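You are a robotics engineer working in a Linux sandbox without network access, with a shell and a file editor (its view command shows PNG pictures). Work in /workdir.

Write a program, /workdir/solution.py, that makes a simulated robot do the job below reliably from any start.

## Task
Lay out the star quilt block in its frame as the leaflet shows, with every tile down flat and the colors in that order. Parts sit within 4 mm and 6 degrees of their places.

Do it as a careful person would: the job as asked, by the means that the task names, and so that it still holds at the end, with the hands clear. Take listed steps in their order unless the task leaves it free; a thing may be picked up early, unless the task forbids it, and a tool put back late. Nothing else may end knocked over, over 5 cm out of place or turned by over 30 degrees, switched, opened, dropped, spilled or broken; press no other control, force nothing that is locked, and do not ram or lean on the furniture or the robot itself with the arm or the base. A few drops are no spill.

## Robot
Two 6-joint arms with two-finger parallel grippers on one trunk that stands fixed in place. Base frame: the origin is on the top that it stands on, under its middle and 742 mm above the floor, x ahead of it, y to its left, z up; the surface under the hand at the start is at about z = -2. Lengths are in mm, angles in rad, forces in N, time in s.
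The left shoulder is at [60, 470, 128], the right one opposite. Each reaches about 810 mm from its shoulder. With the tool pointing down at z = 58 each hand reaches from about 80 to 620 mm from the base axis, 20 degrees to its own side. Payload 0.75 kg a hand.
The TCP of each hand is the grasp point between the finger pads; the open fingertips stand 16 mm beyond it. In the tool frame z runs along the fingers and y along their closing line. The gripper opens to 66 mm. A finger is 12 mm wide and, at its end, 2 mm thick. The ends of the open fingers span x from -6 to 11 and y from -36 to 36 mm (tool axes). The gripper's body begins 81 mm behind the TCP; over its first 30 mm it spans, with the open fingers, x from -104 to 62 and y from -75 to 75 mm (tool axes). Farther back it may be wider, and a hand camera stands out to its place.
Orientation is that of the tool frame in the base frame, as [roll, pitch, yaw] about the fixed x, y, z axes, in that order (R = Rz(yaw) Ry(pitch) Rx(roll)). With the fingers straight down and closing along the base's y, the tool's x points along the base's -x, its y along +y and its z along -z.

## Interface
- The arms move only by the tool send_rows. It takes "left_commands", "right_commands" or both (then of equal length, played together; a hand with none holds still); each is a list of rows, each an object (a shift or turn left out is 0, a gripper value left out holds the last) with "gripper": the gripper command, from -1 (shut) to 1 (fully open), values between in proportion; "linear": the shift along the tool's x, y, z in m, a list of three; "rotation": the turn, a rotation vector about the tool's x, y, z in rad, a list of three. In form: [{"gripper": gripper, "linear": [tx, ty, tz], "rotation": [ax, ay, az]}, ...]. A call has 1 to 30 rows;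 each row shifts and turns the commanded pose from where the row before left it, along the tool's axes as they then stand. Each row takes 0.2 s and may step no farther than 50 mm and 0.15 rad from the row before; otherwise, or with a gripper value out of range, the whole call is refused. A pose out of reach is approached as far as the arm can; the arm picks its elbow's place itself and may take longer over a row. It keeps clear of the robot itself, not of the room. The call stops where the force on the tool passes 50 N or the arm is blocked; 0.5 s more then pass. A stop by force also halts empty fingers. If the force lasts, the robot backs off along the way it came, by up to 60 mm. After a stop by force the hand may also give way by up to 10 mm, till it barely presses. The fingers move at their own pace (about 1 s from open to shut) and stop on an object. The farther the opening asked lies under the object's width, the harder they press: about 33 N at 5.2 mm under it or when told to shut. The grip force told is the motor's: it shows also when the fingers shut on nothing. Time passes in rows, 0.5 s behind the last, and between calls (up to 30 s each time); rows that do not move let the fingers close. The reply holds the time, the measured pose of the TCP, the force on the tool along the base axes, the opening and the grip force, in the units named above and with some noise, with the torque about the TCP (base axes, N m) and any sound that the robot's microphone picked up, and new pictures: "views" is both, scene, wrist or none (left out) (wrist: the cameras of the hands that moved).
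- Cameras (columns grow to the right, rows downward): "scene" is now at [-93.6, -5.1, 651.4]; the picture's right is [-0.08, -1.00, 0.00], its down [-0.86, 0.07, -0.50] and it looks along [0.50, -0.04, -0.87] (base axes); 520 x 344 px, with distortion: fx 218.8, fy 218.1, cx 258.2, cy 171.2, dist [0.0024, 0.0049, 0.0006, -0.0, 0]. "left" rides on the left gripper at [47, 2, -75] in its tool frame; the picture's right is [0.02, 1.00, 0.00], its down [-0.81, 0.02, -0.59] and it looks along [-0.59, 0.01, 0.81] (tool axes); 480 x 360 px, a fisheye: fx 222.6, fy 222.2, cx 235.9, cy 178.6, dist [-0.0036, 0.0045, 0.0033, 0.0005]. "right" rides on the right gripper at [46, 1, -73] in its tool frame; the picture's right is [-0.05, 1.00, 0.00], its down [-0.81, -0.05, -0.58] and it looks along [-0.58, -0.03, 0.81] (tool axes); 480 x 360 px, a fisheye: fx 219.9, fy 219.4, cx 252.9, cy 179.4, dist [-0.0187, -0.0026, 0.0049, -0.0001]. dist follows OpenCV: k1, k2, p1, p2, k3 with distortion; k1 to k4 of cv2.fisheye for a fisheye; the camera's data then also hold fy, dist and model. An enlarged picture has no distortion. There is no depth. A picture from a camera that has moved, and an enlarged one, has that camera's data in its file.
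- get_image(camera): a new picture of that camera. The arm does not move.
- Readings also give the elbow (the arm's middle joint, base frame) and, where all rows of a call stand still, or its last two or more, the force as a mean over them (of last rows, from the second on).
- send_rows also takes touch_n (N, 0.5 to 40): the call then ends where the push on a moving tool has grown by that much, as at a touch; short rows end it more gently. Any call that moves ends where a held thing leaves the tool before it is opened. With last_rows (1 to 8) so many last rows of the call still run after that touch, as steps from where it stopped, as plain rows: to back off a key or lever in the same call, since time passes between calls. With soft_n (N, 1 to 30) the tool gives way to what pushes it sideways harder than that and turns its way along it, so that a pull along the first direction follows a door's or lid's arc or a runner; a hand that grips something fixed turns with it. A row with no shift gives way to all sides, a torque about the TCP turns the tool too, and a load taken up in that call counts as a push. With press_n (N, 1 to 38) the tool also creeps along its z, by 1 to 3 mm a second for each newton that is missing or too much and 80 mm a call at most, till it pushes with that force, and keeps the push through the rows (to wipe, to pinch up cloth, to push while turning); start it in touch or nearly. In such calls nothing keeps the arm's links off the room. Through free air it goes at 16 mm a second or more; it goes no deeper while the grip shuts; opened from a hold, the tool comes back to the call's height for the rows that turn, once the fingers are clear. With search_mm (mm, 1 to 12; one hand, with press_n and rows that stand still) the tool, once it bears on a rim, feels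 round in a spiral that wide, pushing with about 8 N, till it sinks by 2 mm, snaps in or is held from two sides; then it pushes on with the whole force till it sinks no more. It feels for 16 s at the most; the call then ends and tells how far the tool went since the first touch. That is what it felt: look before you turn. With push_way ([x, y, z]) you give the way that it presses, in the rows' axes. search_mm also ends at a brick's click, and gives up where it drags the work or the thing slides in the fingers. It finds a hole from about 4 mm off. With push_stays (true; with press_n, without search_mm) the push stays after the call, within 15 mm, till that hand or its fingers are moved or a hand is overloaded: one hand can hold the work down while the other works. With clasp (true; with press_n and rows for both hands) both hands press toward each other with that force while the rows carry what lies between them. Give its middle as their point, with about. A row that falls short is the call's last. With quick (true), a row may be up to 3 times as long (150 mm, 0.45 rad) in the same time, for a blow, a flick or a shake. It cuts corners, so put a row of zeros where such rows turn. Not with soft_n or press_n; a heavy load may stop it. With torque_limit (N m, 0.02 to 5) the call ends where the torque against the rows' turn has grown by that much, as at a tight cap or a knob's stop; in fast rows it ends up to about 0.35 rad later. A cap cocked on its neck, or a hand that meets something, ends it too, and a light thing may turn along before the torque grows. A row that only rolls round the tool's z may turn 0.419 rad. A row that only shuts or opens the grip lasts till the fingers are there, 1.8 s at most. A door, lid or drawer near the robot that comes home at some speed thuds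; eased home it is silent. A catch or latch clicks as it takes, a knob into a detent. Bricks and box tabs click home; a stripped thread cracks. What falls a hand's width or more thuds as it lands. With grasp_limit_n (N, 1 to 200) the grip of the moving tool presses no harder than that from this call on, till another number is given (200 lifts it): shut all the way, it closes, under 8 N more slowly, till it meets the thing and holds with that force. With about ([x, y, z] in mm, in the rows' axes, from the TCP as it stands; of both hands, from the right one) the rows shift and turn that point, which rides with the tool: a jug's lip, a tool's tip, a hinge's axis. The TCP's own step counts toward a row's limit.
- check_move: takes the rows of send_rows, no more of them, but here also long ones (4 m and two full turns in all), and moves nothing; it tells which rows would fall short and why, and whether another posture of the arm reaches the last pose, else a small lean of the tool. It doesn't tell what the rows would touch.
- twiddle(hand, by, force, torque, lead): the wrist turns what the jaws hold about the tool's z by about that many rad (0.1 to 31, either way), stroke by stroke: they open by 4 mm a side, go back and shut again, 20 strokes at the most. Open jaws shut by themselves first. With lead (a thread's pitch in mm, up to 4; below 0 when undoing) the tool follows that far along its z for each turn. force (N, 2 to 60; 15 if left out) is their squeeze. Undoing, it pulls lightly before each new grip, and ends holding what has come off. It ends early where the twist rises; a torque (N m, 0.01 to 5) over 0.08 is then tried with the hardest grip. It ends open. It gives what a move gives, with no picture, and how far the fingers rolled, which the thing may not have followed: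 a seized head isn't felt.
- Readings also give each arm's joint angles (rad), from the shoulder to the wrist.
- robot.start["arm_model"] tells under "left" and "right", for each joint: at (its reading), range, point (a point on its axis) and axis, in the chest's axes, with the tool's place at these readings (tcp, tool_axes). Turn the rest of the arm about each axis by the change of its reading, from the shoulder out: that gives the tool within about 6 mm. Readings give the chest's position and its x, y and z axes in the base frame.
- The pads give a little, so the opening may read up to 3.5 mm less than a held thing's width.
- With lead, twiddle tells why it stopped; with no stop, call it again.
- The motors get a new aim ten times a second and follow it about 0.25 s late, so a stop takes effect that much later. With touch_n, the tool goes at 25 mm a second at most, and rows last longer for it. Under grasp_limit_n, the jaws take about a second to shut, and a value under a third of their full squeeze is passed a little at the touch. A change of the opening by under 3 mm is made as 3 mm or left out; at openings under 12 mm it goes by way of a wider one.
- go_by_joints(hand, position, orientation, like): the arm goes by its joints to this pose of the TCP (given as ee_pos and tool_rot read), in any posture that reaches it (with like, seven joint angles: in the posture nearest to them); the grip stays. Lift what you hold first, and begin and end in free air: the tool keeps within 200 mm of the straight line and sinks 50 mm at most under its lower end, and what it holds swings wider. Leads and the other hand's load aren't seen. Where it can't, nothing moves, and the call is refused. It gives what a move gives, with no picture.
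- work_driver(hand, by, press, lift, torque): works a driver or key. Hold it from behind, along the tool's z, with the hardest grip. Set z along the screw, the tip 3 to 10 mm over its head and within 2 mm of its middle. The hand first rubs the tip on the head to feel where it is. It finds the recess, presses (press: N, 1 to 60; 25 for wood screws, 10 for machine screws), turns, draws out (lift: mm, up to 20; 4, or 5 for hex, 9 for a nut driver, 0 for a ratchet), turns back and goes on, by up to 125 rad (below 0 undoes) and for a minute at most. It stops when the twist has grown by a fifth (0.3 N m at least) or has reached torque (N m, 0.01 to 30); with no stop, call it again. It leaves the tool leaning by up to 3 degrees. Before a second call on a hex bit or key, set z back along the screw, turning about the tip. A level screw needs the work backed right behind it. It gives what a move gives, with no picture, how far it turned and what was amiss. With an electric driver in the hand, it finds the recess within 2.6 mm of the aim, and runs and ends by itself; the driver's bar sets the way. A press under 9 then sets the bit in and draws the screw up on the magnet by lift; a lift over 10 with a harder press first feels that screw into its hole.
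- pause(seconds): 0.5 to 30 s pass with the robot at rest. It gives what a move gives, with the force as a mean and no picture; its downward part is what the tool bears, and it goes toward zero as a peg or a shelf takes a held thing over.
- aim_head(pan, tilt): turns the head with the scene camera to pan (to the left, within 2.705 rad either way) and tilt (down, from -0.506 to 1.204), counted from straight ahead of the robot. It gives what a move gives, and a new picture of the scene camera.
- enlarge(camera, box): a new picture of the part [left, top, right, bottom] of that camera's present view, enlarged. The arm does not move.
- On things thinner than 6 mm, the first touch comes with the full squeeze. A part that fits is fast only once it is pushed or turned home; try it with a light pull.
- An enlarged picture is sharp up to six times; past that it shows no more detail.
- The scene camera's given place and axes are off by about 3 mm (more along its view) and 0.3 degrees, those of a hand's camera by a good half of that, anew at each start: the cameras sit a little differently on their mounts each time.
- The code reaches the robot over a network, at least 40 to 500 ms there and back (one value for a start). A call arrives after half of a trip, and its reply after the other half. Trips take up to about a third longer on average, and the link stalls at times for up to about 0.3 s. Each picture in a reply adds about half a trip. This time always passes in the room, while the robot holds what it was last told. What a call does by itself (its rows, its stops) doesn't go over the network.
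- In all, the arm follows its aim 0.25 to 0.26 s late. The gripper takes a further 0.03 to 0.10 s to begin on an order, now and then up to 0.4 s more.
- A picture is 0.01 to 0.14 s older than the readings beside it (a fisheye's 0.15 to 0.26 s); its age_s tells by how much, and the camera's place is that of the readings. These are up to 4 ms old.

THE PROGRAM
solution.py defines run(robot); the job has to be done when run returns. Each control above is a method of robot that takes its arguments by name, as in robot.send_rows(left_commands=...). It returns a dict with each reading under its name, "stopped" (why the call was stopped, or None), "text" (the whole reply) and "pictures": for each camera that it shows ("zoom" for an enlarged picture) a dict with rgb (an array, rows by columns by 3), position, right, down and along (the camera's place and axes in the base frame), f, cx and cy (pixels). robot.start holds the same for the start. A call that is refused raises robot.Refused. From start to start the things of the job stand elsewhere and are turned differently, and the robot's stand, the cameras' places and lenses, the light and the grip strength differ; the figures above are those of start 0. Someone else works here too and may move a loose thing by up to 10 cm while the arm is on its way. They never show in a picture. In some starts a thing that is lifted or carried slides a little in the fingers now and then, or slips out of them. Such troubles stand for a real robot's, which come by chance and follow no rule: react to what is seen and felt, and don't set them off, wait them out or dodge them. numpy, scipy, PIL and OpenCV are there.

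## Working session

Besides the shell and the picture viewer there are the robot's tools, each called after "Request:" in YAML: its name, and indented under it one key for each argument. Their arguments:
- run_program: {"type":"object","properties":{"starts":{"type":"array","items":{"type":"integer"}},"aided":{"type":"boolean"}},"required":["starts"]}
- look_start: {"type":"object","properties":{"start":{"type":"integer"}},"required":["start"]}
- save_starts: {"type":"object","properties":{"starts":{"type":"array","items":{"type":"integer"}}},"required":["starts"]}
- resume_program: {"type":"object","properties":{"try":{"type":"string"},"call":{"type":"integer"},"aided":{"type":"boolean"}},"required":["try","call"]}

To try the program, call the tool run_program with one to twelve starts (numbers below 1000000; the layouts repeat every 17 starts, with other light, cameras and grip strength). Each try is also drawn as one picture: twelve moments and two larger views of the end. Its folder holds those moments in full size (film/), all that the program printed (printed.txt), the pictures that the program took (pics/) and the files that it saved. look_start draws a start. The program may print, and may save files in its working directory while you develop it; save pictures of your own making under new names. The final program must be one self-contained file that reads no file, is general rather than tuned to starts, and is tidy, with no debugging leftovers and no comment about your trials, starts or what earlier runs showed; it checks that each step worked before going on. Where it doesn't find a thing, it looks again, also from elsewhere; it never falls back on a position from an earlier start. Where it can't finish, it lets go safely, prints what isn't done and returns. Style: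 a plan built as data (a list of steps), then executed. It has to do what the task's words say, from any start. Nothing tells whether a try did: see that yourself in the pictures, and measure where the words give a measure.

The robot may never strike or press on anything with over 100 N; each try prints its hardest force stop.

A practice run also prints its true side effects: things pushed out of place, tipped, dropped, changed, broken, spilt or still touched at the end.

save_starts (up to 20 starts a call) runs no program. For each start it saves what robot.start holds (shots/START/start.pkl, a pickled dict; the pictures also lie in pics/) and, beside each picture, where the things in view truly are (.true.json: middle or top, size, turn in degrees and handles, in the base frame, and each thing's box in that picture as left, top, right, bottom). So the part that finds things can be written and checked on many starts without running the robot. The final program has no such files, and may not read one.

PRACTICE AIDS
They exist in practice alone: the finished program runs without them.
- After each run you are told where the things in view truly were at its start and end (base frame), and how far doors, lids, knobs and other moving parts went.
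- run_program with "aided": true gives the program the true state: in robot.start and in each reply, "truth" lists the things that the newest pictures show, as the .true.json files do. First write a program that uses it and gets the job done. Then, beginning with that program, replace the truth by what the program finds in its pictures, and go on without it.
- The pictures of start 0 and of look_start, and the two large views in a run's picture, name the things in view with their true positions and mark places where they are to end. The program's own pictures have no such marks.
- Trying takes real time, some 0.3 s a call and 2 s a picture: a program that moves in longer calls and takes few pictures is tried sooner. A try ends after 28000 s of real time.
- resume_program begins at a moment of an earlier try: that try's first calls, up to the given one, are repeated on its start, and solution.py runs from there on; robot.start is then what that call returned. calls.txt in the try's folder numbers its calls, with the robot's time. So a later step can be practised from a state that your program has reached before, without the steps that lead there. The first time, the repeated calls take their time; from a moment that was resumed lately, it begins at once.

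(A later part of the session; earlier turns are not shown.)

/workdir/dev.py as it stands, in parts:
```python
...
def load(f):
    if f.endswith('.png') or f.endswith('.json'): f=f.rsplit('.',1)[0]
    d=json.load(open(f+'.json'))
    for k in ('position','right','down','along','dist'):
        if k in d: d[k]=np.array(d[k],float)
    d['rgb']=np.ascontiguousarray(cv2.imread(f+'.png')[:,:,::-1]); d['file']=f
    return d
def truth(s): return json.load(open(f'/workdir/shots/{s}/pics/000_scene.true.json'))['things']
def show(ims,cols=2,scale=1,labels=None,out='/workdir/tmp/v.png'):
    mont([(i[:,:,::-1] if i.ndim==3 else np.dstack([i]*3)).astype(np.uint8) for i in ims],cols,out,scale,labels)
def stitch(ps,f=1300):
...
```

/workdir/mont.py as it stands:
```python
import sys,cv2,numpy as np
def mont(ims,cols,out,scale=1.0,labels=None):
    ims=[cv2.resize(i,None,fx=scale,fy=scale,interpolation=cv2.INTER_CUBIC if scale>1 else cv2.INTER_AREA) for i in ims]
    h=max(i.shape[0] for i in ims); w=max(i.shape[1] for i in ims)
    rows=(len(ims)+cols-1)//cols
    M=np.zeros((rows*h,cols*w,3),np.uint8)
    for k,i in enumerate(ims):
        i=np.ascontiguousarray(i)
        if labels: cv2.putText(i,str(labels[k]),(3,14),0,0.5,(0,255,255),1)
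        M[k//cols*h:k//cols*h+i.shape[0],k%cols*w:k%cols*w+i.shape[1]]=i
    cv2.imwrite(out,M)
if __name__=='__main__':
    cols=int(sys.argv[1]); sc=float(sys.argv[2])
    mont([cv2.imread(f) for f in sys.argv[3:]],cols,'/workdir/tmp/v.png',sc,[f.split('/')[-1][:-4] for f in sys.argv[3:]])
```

Request:
run_program:
  starts: [11]

```text
start 11: the program ran to its end; ended at 165 s after 113 calls; force stops 0; side effects: none; picture: runs/005_start11/film.png
truly, at the start (base frame, mm): diamond tile middle [303.0, -239.0, 20.0], turned 101.0 degrees; diamond tile middle [122.0, 127.0, 10.0], turned 147.0 degrees; diamond tile middle [478.0, 193.0, 20.0], turned -117.0 degrees; diamond tile middle [90.0, -172.0, 10.0], turned 82.0 degrees; diamond tile middle [317.0, 182.0, 20.0], turned -63.0 degrees; diamond tile middle [472.0, -257.0, 20.0], turned -141.0 degrees; diamond tile middle [418.0, 166.0, 20.0], turned 92.0 degrees; diamond tile middle [396.0, -244.0, 20.0], turned -141.0 degrees; triangle tile middle [291.0, 286.0, 20.0], turned 17.0 degrees; triangle tile middle [416.0, 408.0, 13.0], turned 24.0 degrees; triangle tile middle [325.0, -416.0, 20.0], turned 150.0 degrees; triangle tile middle [405.0, -479.0, 15.0], turned 84.0 degrees; square tile middle [220.0, 322.0, 19.0], turned -97.0 degrees; square tile middle [556.0, 357.0, 16.0], turned -179.0 degrees; square tile middle [276.0, -448.0, 20.0], turned -79.0 degrees; square tile middle [490.0, -443.0, 20.0], turned -111.0 degrees
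truly, at the end (base frame, mm): diamond tile middle [303.0, -239.0, 20.0], turned 101.0 degrees; diamond tile middle [122.0, 127.0, 10.0], turned 147.0 degrees; diamond tile middle [478.0, 193.0, 20.0], turned -117.0 degrees; diamond tile middle [90.0, -172.0, 10.0], turned 82.0 degrees; diamond tile middle [317.0, 182.0, 20.0], turned -63.0 degrees; diamond tile middle [472.0, -257.0, 20.0], turned -141.0 degrees; diamond tile middle [418.0, 166.0, 20.0], turned 92.0 degrees; diamond tile middle [396.0, -244.0, 20.0], turned -141.0 degrees; triangle tile middle [291.0, 286.0, 20.0], turned 17.0 degrees; triangle tile middle [416.0, 408.0, 13.0], turned 24.0 degrees; triangle tile middle [325.0, -416.0, 20.0], turned 150.0 degrees; triangle tile middle [405.0, -479.0, 15.0], turned 84.0 degrees; square tile middle [220.0, 322.0, 19.0], turned -97.0 degrees; square tile middle [556.0, 357.0, 16.0], turned -179.0 degrees; square tile middle [276.0, -448.0, 20.0], turned -79.0 degrees; square tile middle [490.0, -443.0, 20.0], turned -111.0 degrees
```

```bash
cd /workdir; python3 -c "
from dev import *
from scipy.spatial.transform import Rotation as Rot
L=pickle.load(open(sorted(glob.glob('runs/*start11/log.pkl'))[-1],'rb'))
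for e in L:
    h='left' if e['n']<91 else 'right'
    if h+'_ee_pos' not in e or e['n']>100: continue
    p,R=e['cmd'][h]
    Rm=Rot.from_euler('xyz',e[h+'_tool_rot']).as_matrix()
    print(e['n'],e['tag'],p,e[h+'_ee_pos']-p,np.round(Rot.from_matrix(Rm@R.T).as_rotvec()*1000).astype(int),np.round(e[h+'_ft_force']).astype(int),'%.1f'%e['dt'],e['stopped'] or '')
" | tr -s ' '
```

```text
1 park [329.7 125.5 242.4] [0. 0.1 0. ] [16 14 -4] [ 0 0 -1] 1.9 
2 park [330. 470. 280.] [ 2.3 -1.7 0.2] [ 2 23 -2] [2 0 0] 2.0 
3 head [330. 470. 280.] [ 2.2 -1.8 0.3] [-1 23 -2] [ 2 -1 0] 1.4 
5 a [380. 0. 120.] [-1.2 3.1 -1.9] [20 14 -4] [0 0 2] 3.3 
6 a [380. 0. 70.] [ -2.4 4.5 -13. ] [35 25 -4] [ 9 -12 -1] 1.2 
7 still [380. 0. 70.] [ -2.2 4.2 -13.1] [32 24 -4] [ 9 -12 0] 1.6 
8 step0 [380.5 0. 70. ] [ -2.7 4.2 -13.1] [32 24 -4] [ 8 -11 1] 0.5 
9 step0 [381. 0. 70.] [ -3.2 4.2 -13.1] [32 24 -4] [ 6 -8 -1] 1.0 
10 step0 [381.5 0. 70. ] [ -3.9 4.5 -13. ] [35 24 -4] [ 1 -2 -2] 0.5 
11 step0 [382. 0. 70.] [ -4.4 4.5 -12.5] [35 24 -4] [-2 4 -2] 1.0 
12 step0 [382.5 0. 70. ] [ -5. 4.5 -12.3] [35 26 -4] [-2 4 -3] 0.5 
13 step0 [383. 0. 70.] [ -5.5 4.5 -12.3] [35 26 -4] [-2 2 -2] 1.1 
14 step0 [383.5 0. 70. ] [ -5.6 4.1 -10.4] [34 24 -4] [-3 4 -3] 0.6 
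15 step0 [384. 0. 70.] [ -6. 3.9 -10.1] [32 24 -4] [-1 1 -1] 1.1 
16 step0 [383.5 0. 70. ] [ -5.5 3.9 -10.1] [32 23 -4] [-1 2 0] 0.5 
17 step0 [383. 0. 70.] [ -5. 3.9 -10.1] [32 23 -4] [-1 2 -1] 1.1 
18 step0 [382.5 0. 70. ] [ -4.5 3.9 -10.1] [32 23 -4] [ 1 -2 -2] 0.5 
19 step0 [382. 0. 70.] [ -3.5 3. -10.3] [27 19 -4] [ 7 -10 1] 1.0 
20 step0 [381.5 0. 70. ] [ -3. 3. -10.3] [27 19 -4] [ 7 -10 1] 0.7 
21 step0 [381. 0. 70.] [ -2.5 3. -10.3] [27 19 -4] [ 4 -9 1] 1.0 
22 step0 [380.5 0. 70. ] [ -2.1 3.6 -11.5] [30 23 -4] [ 8 -10 1] 0.5 
23 step0 [380. 0. 70.] [ -1.6 3.6 -11.9] [30 23 -4] [ 8 -12 0] 1.0 
24 step0 [379.5 0. 70. ] [ -1.5 4.3 -13.4] [33 24 -4] [ 8 -12 0] 0.5 
25 step0 [379. 0. 70.] [ -1. 4.3 -13.4] [33 24 -4] [ 9 -13 0] 1.1 
26 step0 [378.5 0. 70. ] [ -0.5 4.3 -13.5] [32 24 -3] [ 9 -12 1] 0.5 
27 step0 [378. 0. 70.] [ -1.1 5.3 -13.7] [33 24 -3] [ 8 -13 0] 1.2 
28 step1 [378. 0.5 70. ] [ -1.2 4.8 -13.8] [33 24 -3] [ 6 -9 0] 0.6 
29 step1 [378. 1. 70.] [ -2. 5.2 -13.9] [33 24 -3] [ 8 -12 0] 1.0 
30 step1 [378. 1.5 70. ] [ -2. 4.7 -13.9] [33 24 -3] [ 8 -11 -1] 0.5 
31 step1 [378. 2. 70.] [ -2.1 4.4 -13. ] [33 24 -3] [ 8 -12 -1] 1.1 
32 step1 [378. 2.5 70. ] [ -2.2 4.1 -13.3] [33 24 -3] [ 7 -10 0] 0.5 
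33 step1 [378. 3. 70.] [ -2.5 4.1 -14. ] [33 24 -3] [ 7 -12 0] 1.0 
34 step1 [378. 3.5 70. ] [ -2.5 3.6 -14.1] [33 24 -3] [ 9 -11 0] 0.7 
35 step1 [378. 4. 70.] [ -2.8 3.6 -13.9] [33 24 -3] [ 8 -11 0] 1.1 
36 step1 [378. 3.5 70. ] [ -2.8 4.4 -14.1] [33 24 -3] [ 3 -5 -1] 0.5 
37 step1 [378. 3. 70.] [ -3.4 5.7 -14. ] [37 26 -2] [ 0 1 -2] 1.0 
38 step1 [378. 2.5 70. ] [ -3.5 6.3 -14. ] [37 26 -2] [-2 3 -3] 0.5 
39 step1 [378. 2. 70.] [ -2.9 5.9 -11.9] [36 24 -2] [-2 4 -3] 1.0 
40 step1 [378. 1.5 70. ] [ -2.9 6.4 -11.9] [36 24 -2] [-3 5 -2] 0.5 
41 step1 [378. 1. 70.] [-2.1 5.9 -8.7] [30 21 -2] [-5 6 -3] 1.1 
42 step1 [378. 0.5 70. ] [-2.1 6.4 -8.7] [30 21 -2] [-5 5 -2] 0.5 
43 step1 [378. 0. 70.] [-1.2 5.6 -4.9] [23 17 -2] [-5 9 -1] 1.0 
44 step1 [378. -0.5 70. ] [-1.2 6.1 -4.9] [23 17 -2] [-6 9 -2] 0.6 
45 step1 [378. -1. 70.] [-1.1 6.5 -4.4] [23 17 -2] [-6 9 -1] 1.1 
46 step1 [378. -1.5 70. ] [-0.9 5.4 -2.1] [20 14 -2] [-5 10 -1] 0.5 
47 step1 [378. -2. 70.] [-1.2 5.6 -1.8] [20 14 -2] [-6 10 -1] 0.9 
48 step2 [378. -2. 70.5] [-1.2 5.6 -2.3] [20 14 -2] [-7 11 -1] 0.6 
49 step2 [378. -2. 71.] [-1.6 4.8 -1.5] [18 14 -2] [-3 5 0] 1.1 
50 step2 [378. -2. 71.5] [-1.6 4.8 -1.7] [20 14 -2] [-8 11 -1] 0.5 
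51 step2 [378. -2. 72.] [-1.6 4.9 -2.2] [20 14 -2] [-7 10 0] 0.9 
52 step2 [378. -2. 72.5] [-1.8 5.2 -2.1] [21 16 -2] [-6 11 -2] 0.5 
53 step2 [378. -2. 73.] [-1.7 5.1 -2.6] [20 16 -2] [-4 6 0] 1.1 
54 step2 [378. -2. 73.5] [-1.8 5.3 -3.1] [21 16 -2] [-5 9 -2] 0.5 
55 step2 [378. -2. 74.] [-1.8 5.3 -3.6] [21 16 -2] [-7 9 -2] 1.0 
56 step2 [378. -2. 73.5] [-1.8 5.3 -3.1] [21 16 -2] [-6 10 -1] 0.5 
57 step2 [378. -2. 73.] [-1.8 5.3 -2.6] [21 16 -2] [-5 9 0] 0.9 
58 step2 [378. -2. 72.5] [-1.8 5.3 -2.1] [21 16 -2] [-7 10 -2] 0.5 
59 step2 [378. -2. 72.] [-1.6 5. -1.6] [20 14 -2] [-3 5 -1] 0.9 
60 step2 [378. -2. 71.5] [-1.5 4.8 -1.1] [18 14 -2] [-4 5 -1] 0.5 
61 step2 [378. -2. 71.] [-1.5 4.8 -0.6] [18 14 -2] [-3 7 1] 0.9 
62 step2 [378. -2. 70.5] [-1.5 4.8 -0.1] [18 14 -2] [-3 6 0] 0.5 
63 step2 [378. -2. 70.] [-1.4 4.4 0.1] [18 12 -2] [-4 7 -1] 0.8 
64 step2 [378. -2. 69.5] [-1.4 4.4 0.6] [18 12 -2] [-4 7 0] 0.7 
65 step2 [378. -2. 69.] [-0.6 3.4 1.2] [13 9 -2] [1 0 2] 1.0 
66 step2 [378. -2. 68.5] [-0.3 3. 1.4] [ 9 9 -2] [ 3 -2 2] 0.5 
67 step2 [378. -2. 68.] [-0.3 2.9 1.9] [ 9 9 -2] [ 2 -2 2] 0.9 
68 yaw [380. -20. 80.] [-1.2 5.1 -2.5] [23 16 -4] [-5 8 0] 1.2 
69 yaw [380. -20. 80.] [ 0. 3.7 -4.9] [17 12 13] [ 1 -3 0] 1.8 
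70 yaw [380. -20. 80.] [ -0.5 4.2 -11.6] [28 20 11] [ 5 -7 0] 1.9 
71 yaw [380. -20. 80.] [ -1.3 4.7 -12.1] [29 23 7] [ 5 -7 0] 2.0 
72 yaw [380. -20. 80.] [ -1.1 4.7 -11.7] [29 20 -4] [ 5 -7 -1] 1.9 
73 yaw [380. -20. 80.] [-1.4 4.9 -5.5] [28 17 -4] [-3 5 0] 2.6 
74 yaw [380. -20. 80.] [ -1.2 4.5 -10.3] [31 21 -5] [ 2 -1 -1] 1.7 
75 yaw [380. -20. 80.] [-1.1 3.9 -5.2] [24 18 -4] [-1 1 -1] 1.7 
76 yaw [380. -20. 80.] [ -1.2 4. -15.5] [35 22 6] [ 4 -7 -1] 2.5 
77 pos [320. 50. 80.] [-0.8 3.5 -8. ] [31 24 12] [ 5 -8 0] 1.7 
78 pos [450. 50. 80.] [-5.7 2.3 -0.9] [16 17 1] [-9 9 -1] 1.7 
79 pos [450. -90. 80.] [ -3.6 125. -2. ] [16 17 -6] [-4 5 0] 1.1 
80 pos [320. -90. 80.] [ -2.4 125.7 -9.9] [31 20 -7] [ 5 -8 0] 1.9 
81 pos [320. -20. 160.] [ -3.6 121.5 -3. ] [22 16 -2] [ 5 -6 2] 1.6 
82 pos [317. 182. 90.] [ -5.1 122.8 -0.8] [11 16 -4] [ 4 -4 -1] 2.1 
83 pos [291. 286. 90.] [ -1.5 122.2 4.5] [ 4 11 -4] [ 4 -3 0] 1.7 
84 pos [220. 322. 90.] [ -0.8 123.7 6. ] [-1 5 -4] [ 4 -2 1] 1.5 
85 pos [416. 408. 90.] [ -5.9 120.7 0.9] [-4 19 -5] [-5 -2 0] 2.1 
86 pos [556. 357. 90.] [ -4.7 125.3 -1.7] [-2 22 -3] [-8 0 -2] 1.7 
87 pos [122. 127. 90.] [ -0.3 127.6 4.2] [12 4 -2] [0 3 0] 3.3 
88 shut [200. 200. 120.] [ -5.7 124.5 0.6] [ 18 16 -12] [-1 1 -3] 1.9 
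90 park [330. 470. 280.] [ -2.6 121.1 -1.3] [-6 19 -1] [-3 -2 -2] 2.0 
91 yaw [380. -20. 80.] [-3.8 -1.9 -1.2] [-21 10 10] [-6 -9 -1] 3.2 
92 yaw [380. -20. 80.] [-4.2 -1. -1.9] [-20 14 4] [-2 -2 0] 1.9 
93 yaw [380. -20. 80.] [-4.5 -1.8 -3.7] [-24 17 3] [-6 -7 -1] 1.9 
94 yaw [380. -20. 80.] [-3.9 -1.3 -3.2] [-21 14 4] [0 0 1] 1.8 
95 yaw [380. -20. 80.] [-4.3 -1.4 -3.7] [-22 15 17] [-1 -1 -1] 1.9 
96 yaw [380. -20. 80.] [-5.3 -1.6 -5.5] [-23 21 16] [-1 -1 0] 2.5 
97 yaw [380. -20. 80.] [-5. -2.3 -4.2] [-27 19 16] [-5 -8 -2] 1.7 
98 yaw [380. -20. 80.] [-4.3 -2.1 -5.6] [-26 16 13] [-3 -4 -2] 1.8 
99 yaw [380. -20. 80.] [-4.3 -0.9 -3.3] [-20 14 -2] [ 0 0 -1] 2.6 
100 pos [320. 50. 80.] [-1. -4. -2.] [-20 14 -1] [ -6 -10 -2] 1.6 
```

```bash
cd /workdir; python3 -c "
from dev import *
L=pickle.load(open('runs/005_start11/log.pkl','rb'))
print(L[78]['text'])
for e in L[100:]:
    if 'right_ee_pos' in e: print(e['n'],e['right_ee_pos']-e['cmd']['right'][0],e['text'].split('clock')[0])
"; python3 mont.py 3 1.2 runs/005_start11/pics/0{68,69,71,75}_left.png runs/005_start11/pics/{105_right,112_zoom}.png
```

```text
clock: 86.9
left_ee_pos: [446.4, 35.0, 78.0]
left_tool_rot: [3.14, -0.023, 2.436]
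left_ft_force: [-4.1, 5.2, 0.2]
left_ft_torque: [-0.06, -0.01, -0.09]
left_opening: 33.5
left_grasp_force: 0.0
left_joint angles: [0.845, 1.086, 0.0, 0.278, 0.0, 1.803, 0.138]
left_elbow: [255.0, 250.8, 214.9]
left hand out of reach, approached as far as the arm can: row 1 (row 1: the arm is stretched; short by 10.0 mm and 0.0 rad)
right_ee_pos: [334.2, -469.0, 282.9]
right_tool_rot: [-3.142, -0.031, -3.136]
right_ft_force: [0.6, 0.1, -1.0]
right_ft_torque: [0.01, -0.06, -0.09]
right_opening: 65.9
right_grasp_force: 0.1
right_joint angles: [0.003, -0.246, 0.0, 1.653, 0.0, 1.768, -0.003]
right_elbow: [45.0, -470.0, 434.0]
left joints allow a turn about the tool's z of: [3.142, -2.793]
chest position: [0.2, -0.2, 128.0]
chest axes: [[1.0, 0.0, 0.0], [0.0, 1.0, 0.0], [0.0, 0.0, 1.0]]
head pan, tilt: [-0.002, 0.951]
101 [-122.8   -1.9   -1.5] 
102 [-120.6   -0.7   -7.7] 
103 [-121.9   -3.4   -4.4] 
104 [-120.1   -4.6   -1.2] 
105 [-123.2   -2.7    0.8] 
106 [-118.1   -2.4    4.8] 
107 [-118.    -2.5    7.5] 
108 [-124.7   -2.3    4.7] 
109 [-123.4   -3.9    2.6] 
110 [-119.9   -7.8    2.8] 
111 [-120.3   -1.9    3. ] 
113 [-119.8   -2.     1.9] [ WARN:0@0.015] global loadsave.cpp:275 findDecoder imread_('runs/005_start11/pics/069_left.png'): can't open/read file: check file path/integrity
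[ WARN:0@0.015] global loadsave.cpp:275 findDecoder imread_('runs/005_start11/pics/071_left.png'): can't open/read file: check file path/integrity
[ WARN:0@0.021] global loadsave.cpp:275 findDecoder imread_('runs/005_start11/pics/105_right.png'): can't open/read file: check file path/integrity
[ WARN:0@0.021] global loadsave.cpp:275 findDecoder imread_('runs/005_start11/pics/112_zoom.png'): can't open/read file: check file path/integrity
Traceback (most recent call last):
  File "/workdir/mont.py", line 14, in <module>
    mont([cv2.imread(f) for f in sys.argv[3:]],cols,'/workdir/tmp/v.png',sc,[f.split('/')[-1][:-4] for f in sys.argv[3:]])
    ~~~~^^^^^^^^^^^^^^^^^^^^^^^^^^^^^^^^^^^^^^^^^^^^^^^^^^^^^^^^^^^^^^^^^^^^^^^^^^^^^^^^^^^^^^^^^^^^^^^^^^^^^^^^^^^^^^^^^^
  File "/workdir/mont.py", line 3, in mont
    ims=[cv2.resize(i,None,fx=scale,fy=scale,interpolation=cv2.INTER_CUBIC if scale>1 else cv2.INTER_AREA) for i in ims]
         ~~~~~~~~~~^^^^^^^^^^^^^^^^^^^^^^^^^^^^^^^^^^^^^^^^^^^^^^^^^^^^^^^^^^^^^^^^^^^^^^^^^^^^^^^^^^^^^^^
cv2.error: OpenCV(4.12.0) /io/opencv/modules/imgproc/src/resize.cpp:4208: error: (-215:Assertion failed) !ssize.empty() in function 'resize'
```

View /workdir/tmp/v.png

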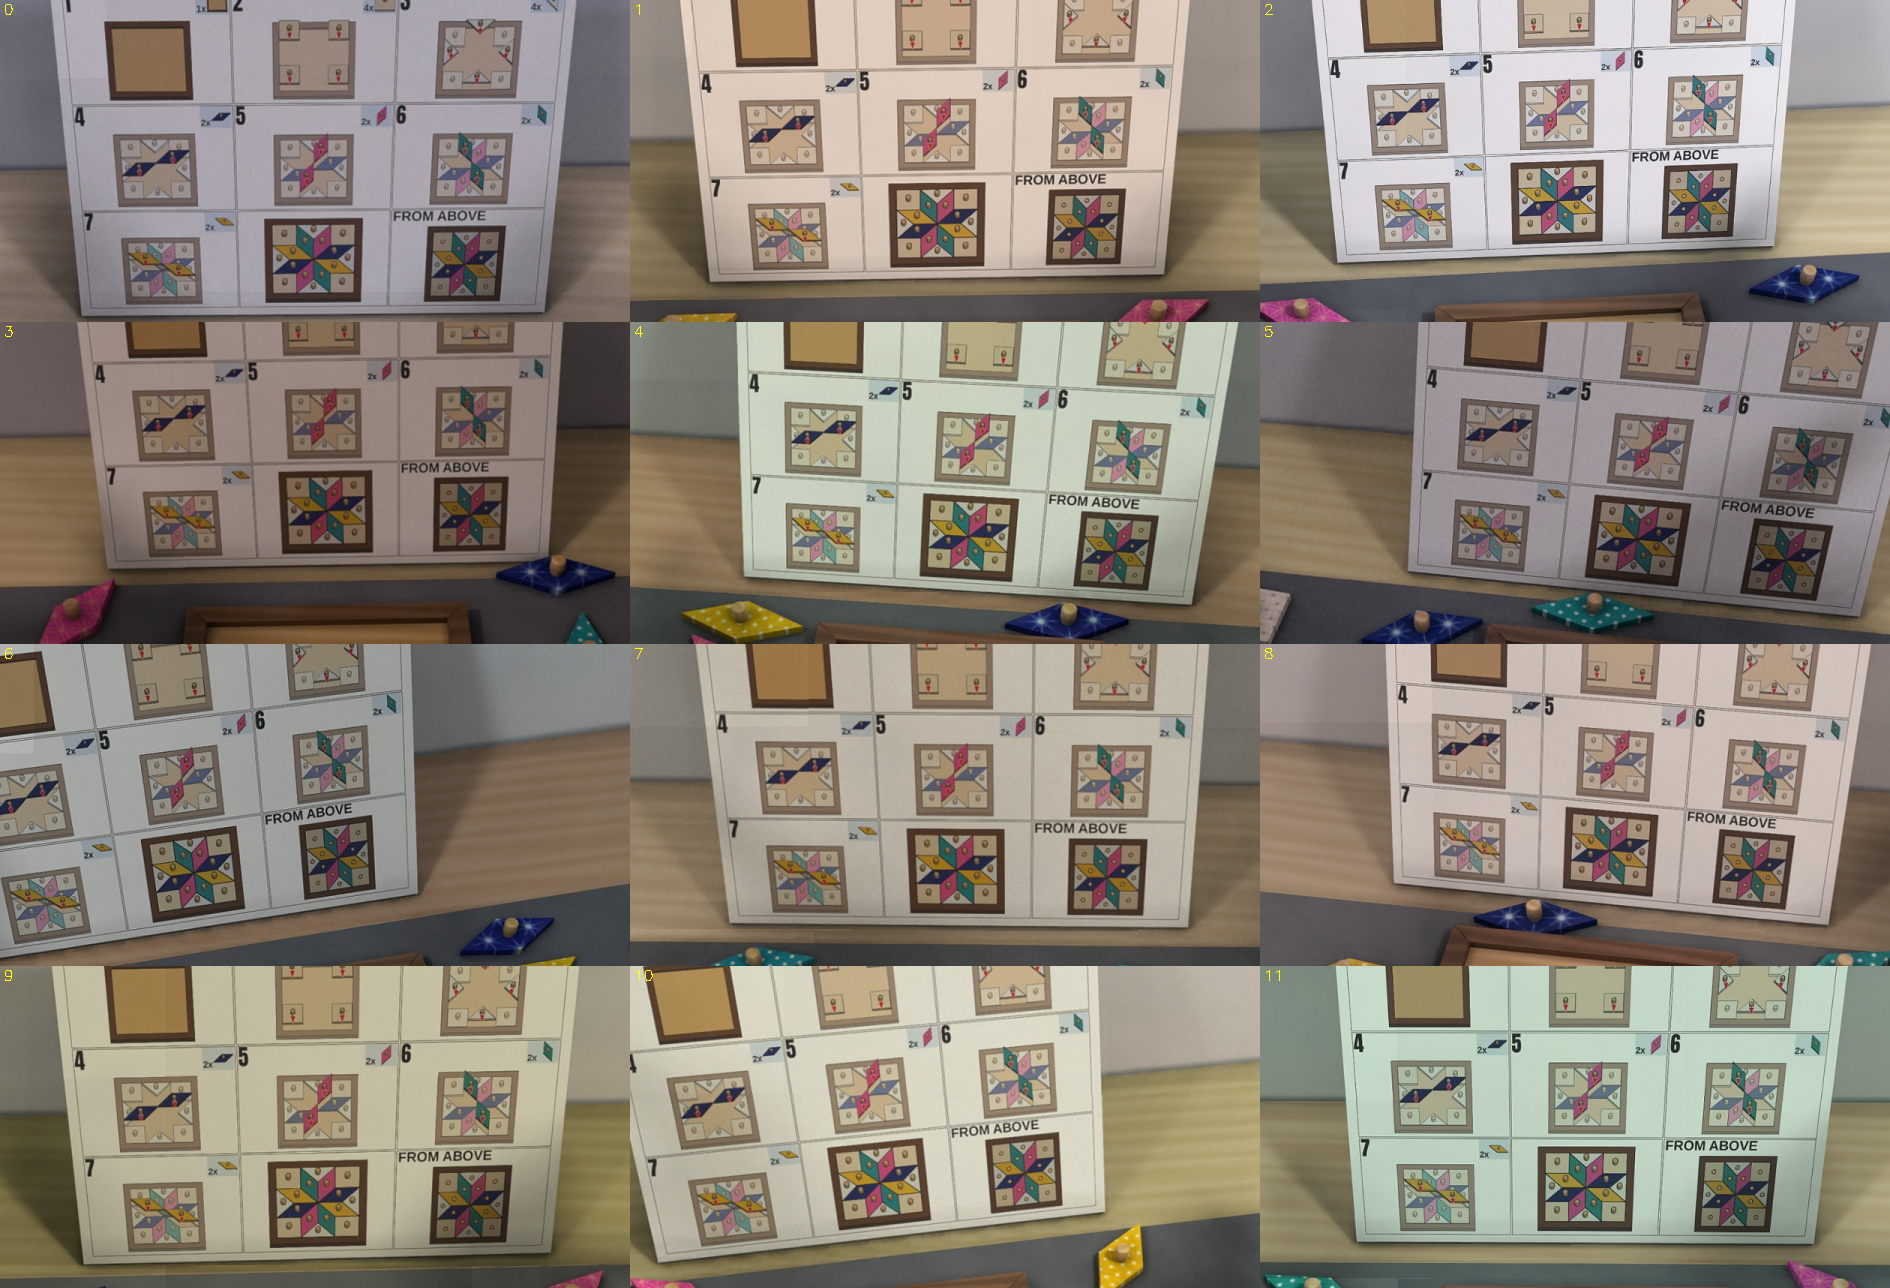

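```bash
cd /workdir; cat >> dev.py <<'EOF'
def loadlog(run):
    L=pickle.load(open(run+'/log.pkl','rb')); k=0
    for e in L:
        if e['pics']:
            k+=1; e['files']={c:f'{run}/pics/{k:03d}_{c}' for c in e['pics']}
    return L
EOF
rm tmp/v.png; python3 -c "
from dev import *
L=loadlog('runs/005_start11')
ns=[68,69,71,82,111,112]
show([load(list(L[n-1]['files'].values())[0])['rgb'] for n in ns],3,1.1,ns)
for e in L[5:67:1]: print(e['n'],*e['left_joint angles'],end=' | ')
"; ls runs/005_start11/pics | tail -2
```

```text
136_zoom.json
136_zoom.pngTraceback (most recent call last):
  File "<string>", line 5, in <module>
    show([load(list(L[n-1]['files'].values())[0])['rgb'] for n in ns],3,1.1,ns)
          ~~~~^^^^^^^^^^^^^^^^^^^^^^^^^^^^^^^^^^^
  File "/workdir/dev.py", line 6, in load
    d=json.load(open(f+'.json'))
                ~~~~^^^^^^^^^^^
FileNotFoundError: [Errno 2] No such file or directory: 'runs/005_start11/pics/037_left.json'
```

View /workdir/tmp/v.png

```text
The path /workdir/tmp/v.png does not exist. Please provide a valid path.
```

```bash
cd /workdir; ls runs/005_start11/pics | grep png | tr '\n' ' ' | sed 's/.png//g'; python3 -c "
from dev import *
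L=loadlog('runs/005_start11')
print([e['n'] for e in L if e['pics']])"
```

```text
000_left 000_right 000_scene 004_scene 005_zoom 006_left 007_left 009_left 011_left 013_left 016_left 018_left 020_left 022_left 025_left 027_left 029_left 032_left 034_left 036_left 038_left 041_left 043_left 045_left 048_left 050_left 052_left 054_left 057_left 059_left 061_left 064_left 066_left 068_left 070_left 073_left 075_left 077_left 078_left 080_left 081_left 082_left 084_left 085_left 087_left 088_left 089_left 091_left 092_left 093_left 094_left 096_left 097_left 098_left 100_left 101_left 102_left 104_left 105_left 107_zoom 109_right 111_right 112_right 113_right 115_right 116_right 117_right 119_right 120_right 121_right 123_right 124_right 125_right 126_right 127_right 129_right 130_right 131_right 132_right 134_right 135_right 136_zoom [3, 4, 5, 6, 7, 9, 11, 13, 15, 17, 19, 21, 23, 25, 27, 29, 31, 33, 35, 37, 39, 41, 43, 45, 47, 49, 51, 53, 55, 57, 59, 61, 63, 65, 67, 68, 69, 70, 71, 72, 73, 74, 75, 76, 77, 78, 79, 80, 81, 82, 83, 84, 85, 86, 87, 88, 89, 91, 92, 93, 94, 95, 96, 97, 98, 99, 100, 101, 102, 103, 104, 105, 106, 107, 108, 109, 110, 111, 112]
```

```bash
cd /workdir; cat >> dev.py <<'EOF'
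def loadlog(run):
    L=pickle.load(open(run+'/log.pkl','rb'))
    ks=sorted({int(os.path.basename(f).split('_')[0]) for f in glob.glob(run+'/pics/*.png')})
    E=[e for e in L if e['pics']]
    for e,k in zip(E,ks[1:]): e['files']={c:f'{run}/pics/{k:03d}_{c}' for c in e['pics']}
    return L
def pic(e,c=None): return load(e['files'][c] if c else list(e['files'].values())[0])
EOF
python3 -c "
from dev import *
L=loadlog('runs/005_start11')
ns=[68,69,71,82,111,112]
show([pic(L[n-1])['rgb'] for n in ns],3,1.1,ns)
for e in L[5:67:1]: print(e['n'],*(np.array(e['left_joint angles'])[[0,1,3,5,6]]*1000).round().astype(int),end=' | ')
"
```

```text
6 972 902 703 1580 967 | 7 972 901 705 1574 967 | 8 972 901 705 1574 967 | 9 972 901 705 1574 967 | 10 972 901 705 1578 967 | 11 972 902 703 1580 967 | 12 972 902 703 1580 967 | 13 972 901 703 1580 967 | 14 972 902 696 1585 967 | 15 972 902 696 1585 967 | 16 972 902 696 1585 967 | 17 972 902 696 1585 967 | 18 972 901 696 1585 967 | 19 972 901 696 1578 967 | 20 972 901 696 1578 967 | 21 972 901 696 1578 967 | 22 972 901 702 1576 967 | 23 972 901 702 1576 967 | 24 972 901 707 1574 967 | 25 972 901 707 1574 967 | 26 972 901 707 1573 969 | 27 972 894 724 1566 969 | 28 972 894 724 1566 969 | 29 972 887 738 1559 969 | 30 972 887 738 1559 969 | 31 972 883 742 1559 969 | 32 972 881 745 1557 969 | 33 972 878 754 1550 969 | 34 972 878 754 1550 969 | 35 972 873 763 1546 969 | 36 972 873 763 1548 969 | 37 972 873 763 1552 969 | 38 972 874 763 1552 969 | 39 972 874 756 1557 969 | 40 972 874 756 1557 969 | 41 972 874 744 1560 969 | 42 972 874 744 1560 969 | 43 972 874 731 1567 969 | 44 972 874 731 1567 969 | 45 972 874 730 1567 969 | 46 972 876 719 1571 970 | 47 974 876 716 1573 970 | 48 974 876 716 1573 970 | 49 976 878 710 1578 972 | 50 976 878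 707 1581 972 | 51 976 878 707 1581 972 | 52 976 878 705 1583 972 | 53 976 878 705 1583 972 | 54 976 878 705 1585 972 | 55 976 878 705 1585 972 | 56 976 878 705 1585 972 | 57 976 878 705 1585 972 | 58 976 878 705 1585 972 | 59 976 878 705 1583 972 | 60 976 878 705 1581 972 | 61 976 878 705 1581 972 | 62 976 878 705 1581 972 | 63 976 878 705 1580 972 | 64 976 878 705 1580 972 | 65 976 878 705 1573 972 | 66 976 878 707 1569 972 | 67 976 878 707 1569 972 | 
```

View /workdir/tmp/v.png

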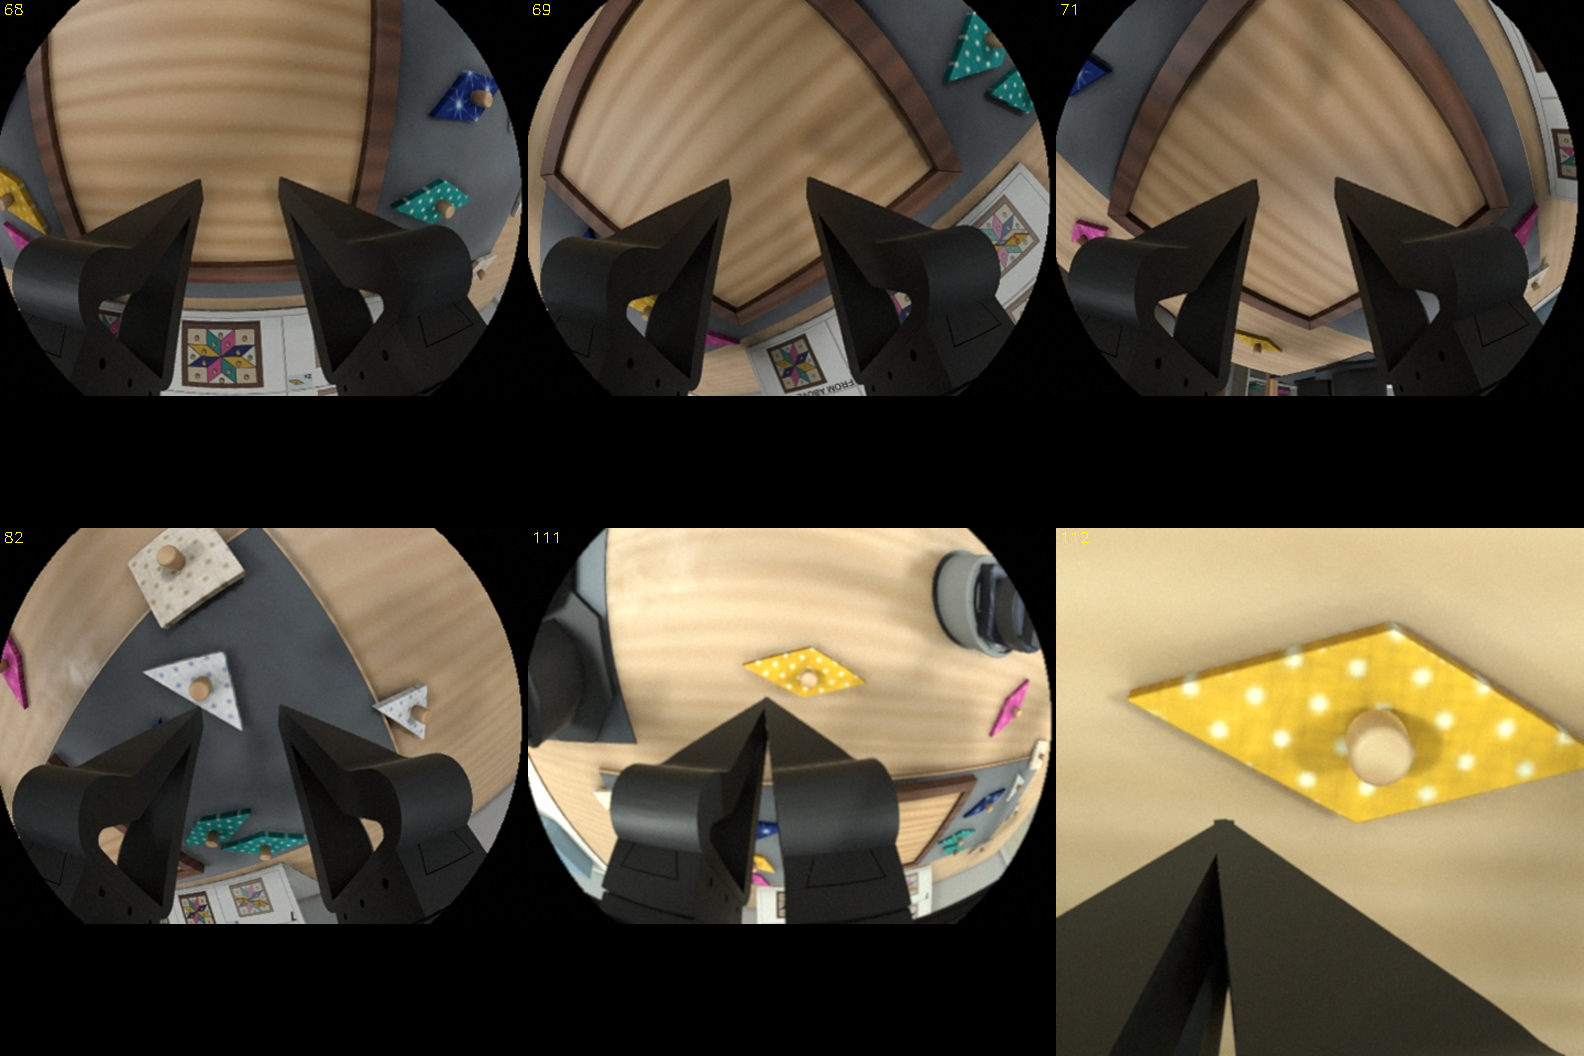

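```bash
cd /workdir
python3 -c "
from dev import *
m=cv2.imread('tmp/mos11.png')[:,:,::-1]
L=loadlog('runs/005_start11')
g=lambda i:(255*(i/255.)**.6).astype(np.uint8)
show([g(m[480:560,840:940]),g(m[790:870,1210:1310]),g(pic(L[68])['rgb'][120:200,310:410]),g(m[660:740,1660:1760])],2,5)
"
```

```text
(no output)
```

View /workdir/tmp/v.png

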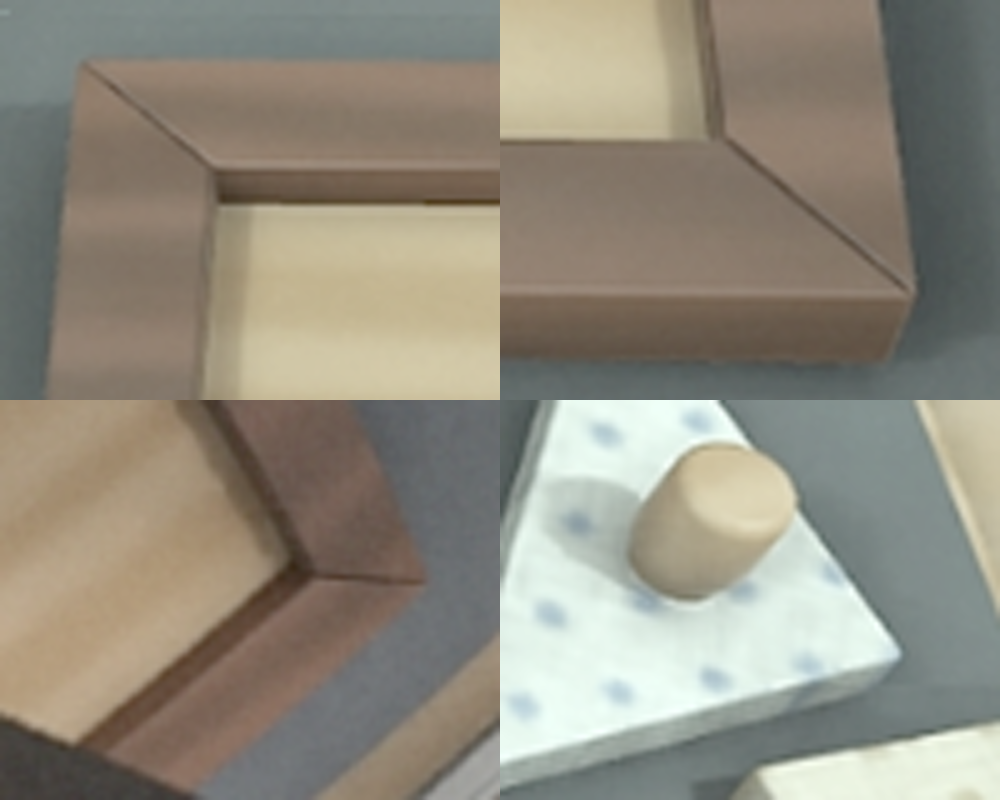

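```bash
cd /workdir; mkdir -p src; cat > src/a_geom.py <<'EOF'
import math
from dataclasses import dataclass, field

import cv2
import numpy as np
from scipy.ndimage import gaussian_filter1d
from scipy.optimize import least_squares
from scipy.spatial.transform import Rotation


# ---------------------------------------------------------------- poses

def turn(vector):
    return cv2.Rodrigues(np.array(vector, float))[0]


def turn_of(matrix):
    return Rotation.from_matrix(matrix[:3, :3]).as_rotvec()


def pose(place=(0, 0, 0), axes=None):
    result = np.eye(4)
    result[:3, 3] = place
    if axes is not None:
        result[:3, :3] = axes
    return result


def flat_pose(x, y, z, yaw):
    return pose((x, y, z), turn((0, 0, yaw)))


def inverse(p):
    return pose(-p[:3, :3].T @ p[:3, 3], p[:3, :3].T)


def apply(p, points):
    return np.asarray(points, float) @ p[:3, :3].T + p[:3, 3]


def nudged(p, change):
    """The pose shifted and turned along its own axes."""
    return p @ pose(change[:3], turn(change[3:6]))


def difference(a, b):
    """The change that nudges pose a into pose b."""
    step = inverse(a) @ b
    return np.r_[step[:3, 3], turn_of(step)]


def raised(p, height):
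    return pose((0, 0, height)) @ p


def yaw_of(p):
    return math.atan2(p[1, 0] - p[0, 1], p[0, 0] + p[1, 1])


def tilt_of(p):
    return math.acos(np.clip(p[2, 2], -1, 1))


def wrapped(angle, period=2 * math.pi):
    return (angle + period / 2) % period - period / 2


def length(vector):
    return np.linalg.norm(vector, axis=-1)


def unit(vector):
    return vector / (length(vector)[..., None] + 1e-12)


# ---------------------------------------------------------------- cameras

class View:
    """One picture with its lens and the camera pose that was read with it."""

    def __init__(self, picture):
        self.rgb = np.ascontiguousarray(picture["rgb"])
        axes = np.column_stack([picture[k] for k in ("right", "down", "along")])
        self.pose = pose(picture["position"], Rotation.from_matrix(axes).as_matrix())
        self.focal = np.array([picture["f"], picture.get("fy", picture["f"])])
        self.centre = np.array([picture["cx"], picture["cy"]]) - 0.5
        self.dist = picture.get("dist")
        self.fisheye = picture.get("model") == "fisheye"
        self.size = np.array(self.rgb.shape[1::-1])

    def pixels(self, points):
        """Pixels of points given in the camera's frame."""
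        xy, z = points[..., :2], points[..., 2]
        if self.fisheye:
            angle = np.arctan2(length(xy), z)
            bent = angle * np.polyval(np.r_[self.dist[::-1], 1], angle ** 2)
            flat = unit(xy) * bent[..., None]
        else:
            flat = xy / np.maximum(z, 1e-3)[..., None]
            if self.dist is not None:
                r2 = (flat ** 2).sum(-1, keepdims=True)
                flat = flat * (1 + self.dist[0] * r2 + self.dist[1] * r2 ** 2)
        return flat * self.focal + self.centre

    def rays(self, pixels):
        """Viewing directions of pixels, in the camera's frame."""
        flat = (np.asarray(pixels, float) - self.centre) / self.focal
        if not self.fisheye:
            return unit(np.concatenate([flat, np.ones_like(flat[..., :1])], -1))
        angle = bent = length(flat)[..., None]
        for _ in range(5):
            angle = bent / np.polyval(np.r_[self.dist[::-1], 1], angle ** 2)
        return np.concatenate([unit(flat) * np.sin(angle), np.cos(angle)], -1)

    def project(self, points):
        return self.pixels(apply(inverse(self.pose), points))

    def on_level(self, pixels, z):
        """Where the pixels' rays meet the level plane at height z."""
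        rays = self.rays(pixels) @ self.pose[:3, :3].T
        return self.pose[:3, 3] + rays * ((z - self.pose[2, 3]) / rays[..., 2:])
EOF
cat > t1.py <<'EOF'
from dev import *
exec(open('src/a_geom.py').read())
ps=[load(f) for f in sorted(glob.glob(f'runs/004_start11/pics/*zoom.png'))]
v=View(stitch(ps))
print(v.on_level([1288,862],7.3))
for z in (17,18,19,20,21):
    print(z,v.on_level([[856.4,492],[883.5,514],[1254.5,817.5],[1293,849]],z)[:,:2].ravel())
for z in (9,10,11,12,13): print(v.on_level([883.5,520.8],z))
print(v.on_level([[1228,1108],[1347,1074],[1464,1139],[1348,1171]],5))
print(v.on_level([[1707,733],[1809,716],[1870,808],[1766,828]],14.5))
for p in ps[:7]: print(p['f'],p['cx'],p['cy'],p['rgb'].shape)
EOF
python3 t1.py; cat runs/004_start11/pics/*_scene.json | tail -c 300
```

```text
[ 223.05 -168.09    7.3 ]
17 [ 483.24   81.36  464.26   62.74  245.1  -150.84  226.1  -169.35]
18 [ 482.35   81.24  463.4    62.64  244.58 -150.61  225.62 -169.09]
19 [ 481.46   81.11  462.55   62.54  244.06 -150.37  225.13 -168.82]
20 [ 480.57   80.98  461.69   62.44  243.55 -150.14  224.64 -168.56]
21 [ 479.68   80.86  460.83   62.35  243.03 -149.9   224.15 -168.3 ]
[465.3   63.26   9.  ]
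[464.45  63.17  10.  ]
[463.6   63.07  11.  ]
[462.75  62.97  12.  ]
[461.9   62.87  13.  ]
[[  92.97 -121.26    5.  ]
 [ 109.42 -182.16    5.  ]
 [  78.46 -233.53    5.  ]
 [  63.81 -175.14    5.  ]]
[[ 300.77 -418.91   14.5 ]
 [ 312.3  -481.98   14.5 ]
 [ 252.4  -493.55   14.5 ]
 [ 240.08 -431.53   14.5 ]]
1526.6 1136.0 737.5 (347, 520, 3)
1565.6 687.4 747.5 (347, 520, 3)
1575.1 223.2 749.9 (347, 520, 3)
1565.6 -240.5 747.5 (347, 520, 3)
1525.1 -686.1 736.9 (347, 520, 3)
1543.2 1142.1 460.0 (347, 520, 3)
1572.8 688.5 463.6 (347, 520, 3)
odel": "radial", "age_s": 0.027}{"position": [-87.2, 0.0, 658.5], "right": [0.0003, -1.0, 0.0], "down": [-0.8122, -0.0003, -0.5833], "along": [0.5833, 0.0002, -0.8122], "f": 264.0, "cx": 253.3, "cy": 171.7, "fy": 264.3, "dist": [0.0006, -0.0239, -0.0002, 0.0008, 0], "model": "radial", "age_s": 0.03}
```

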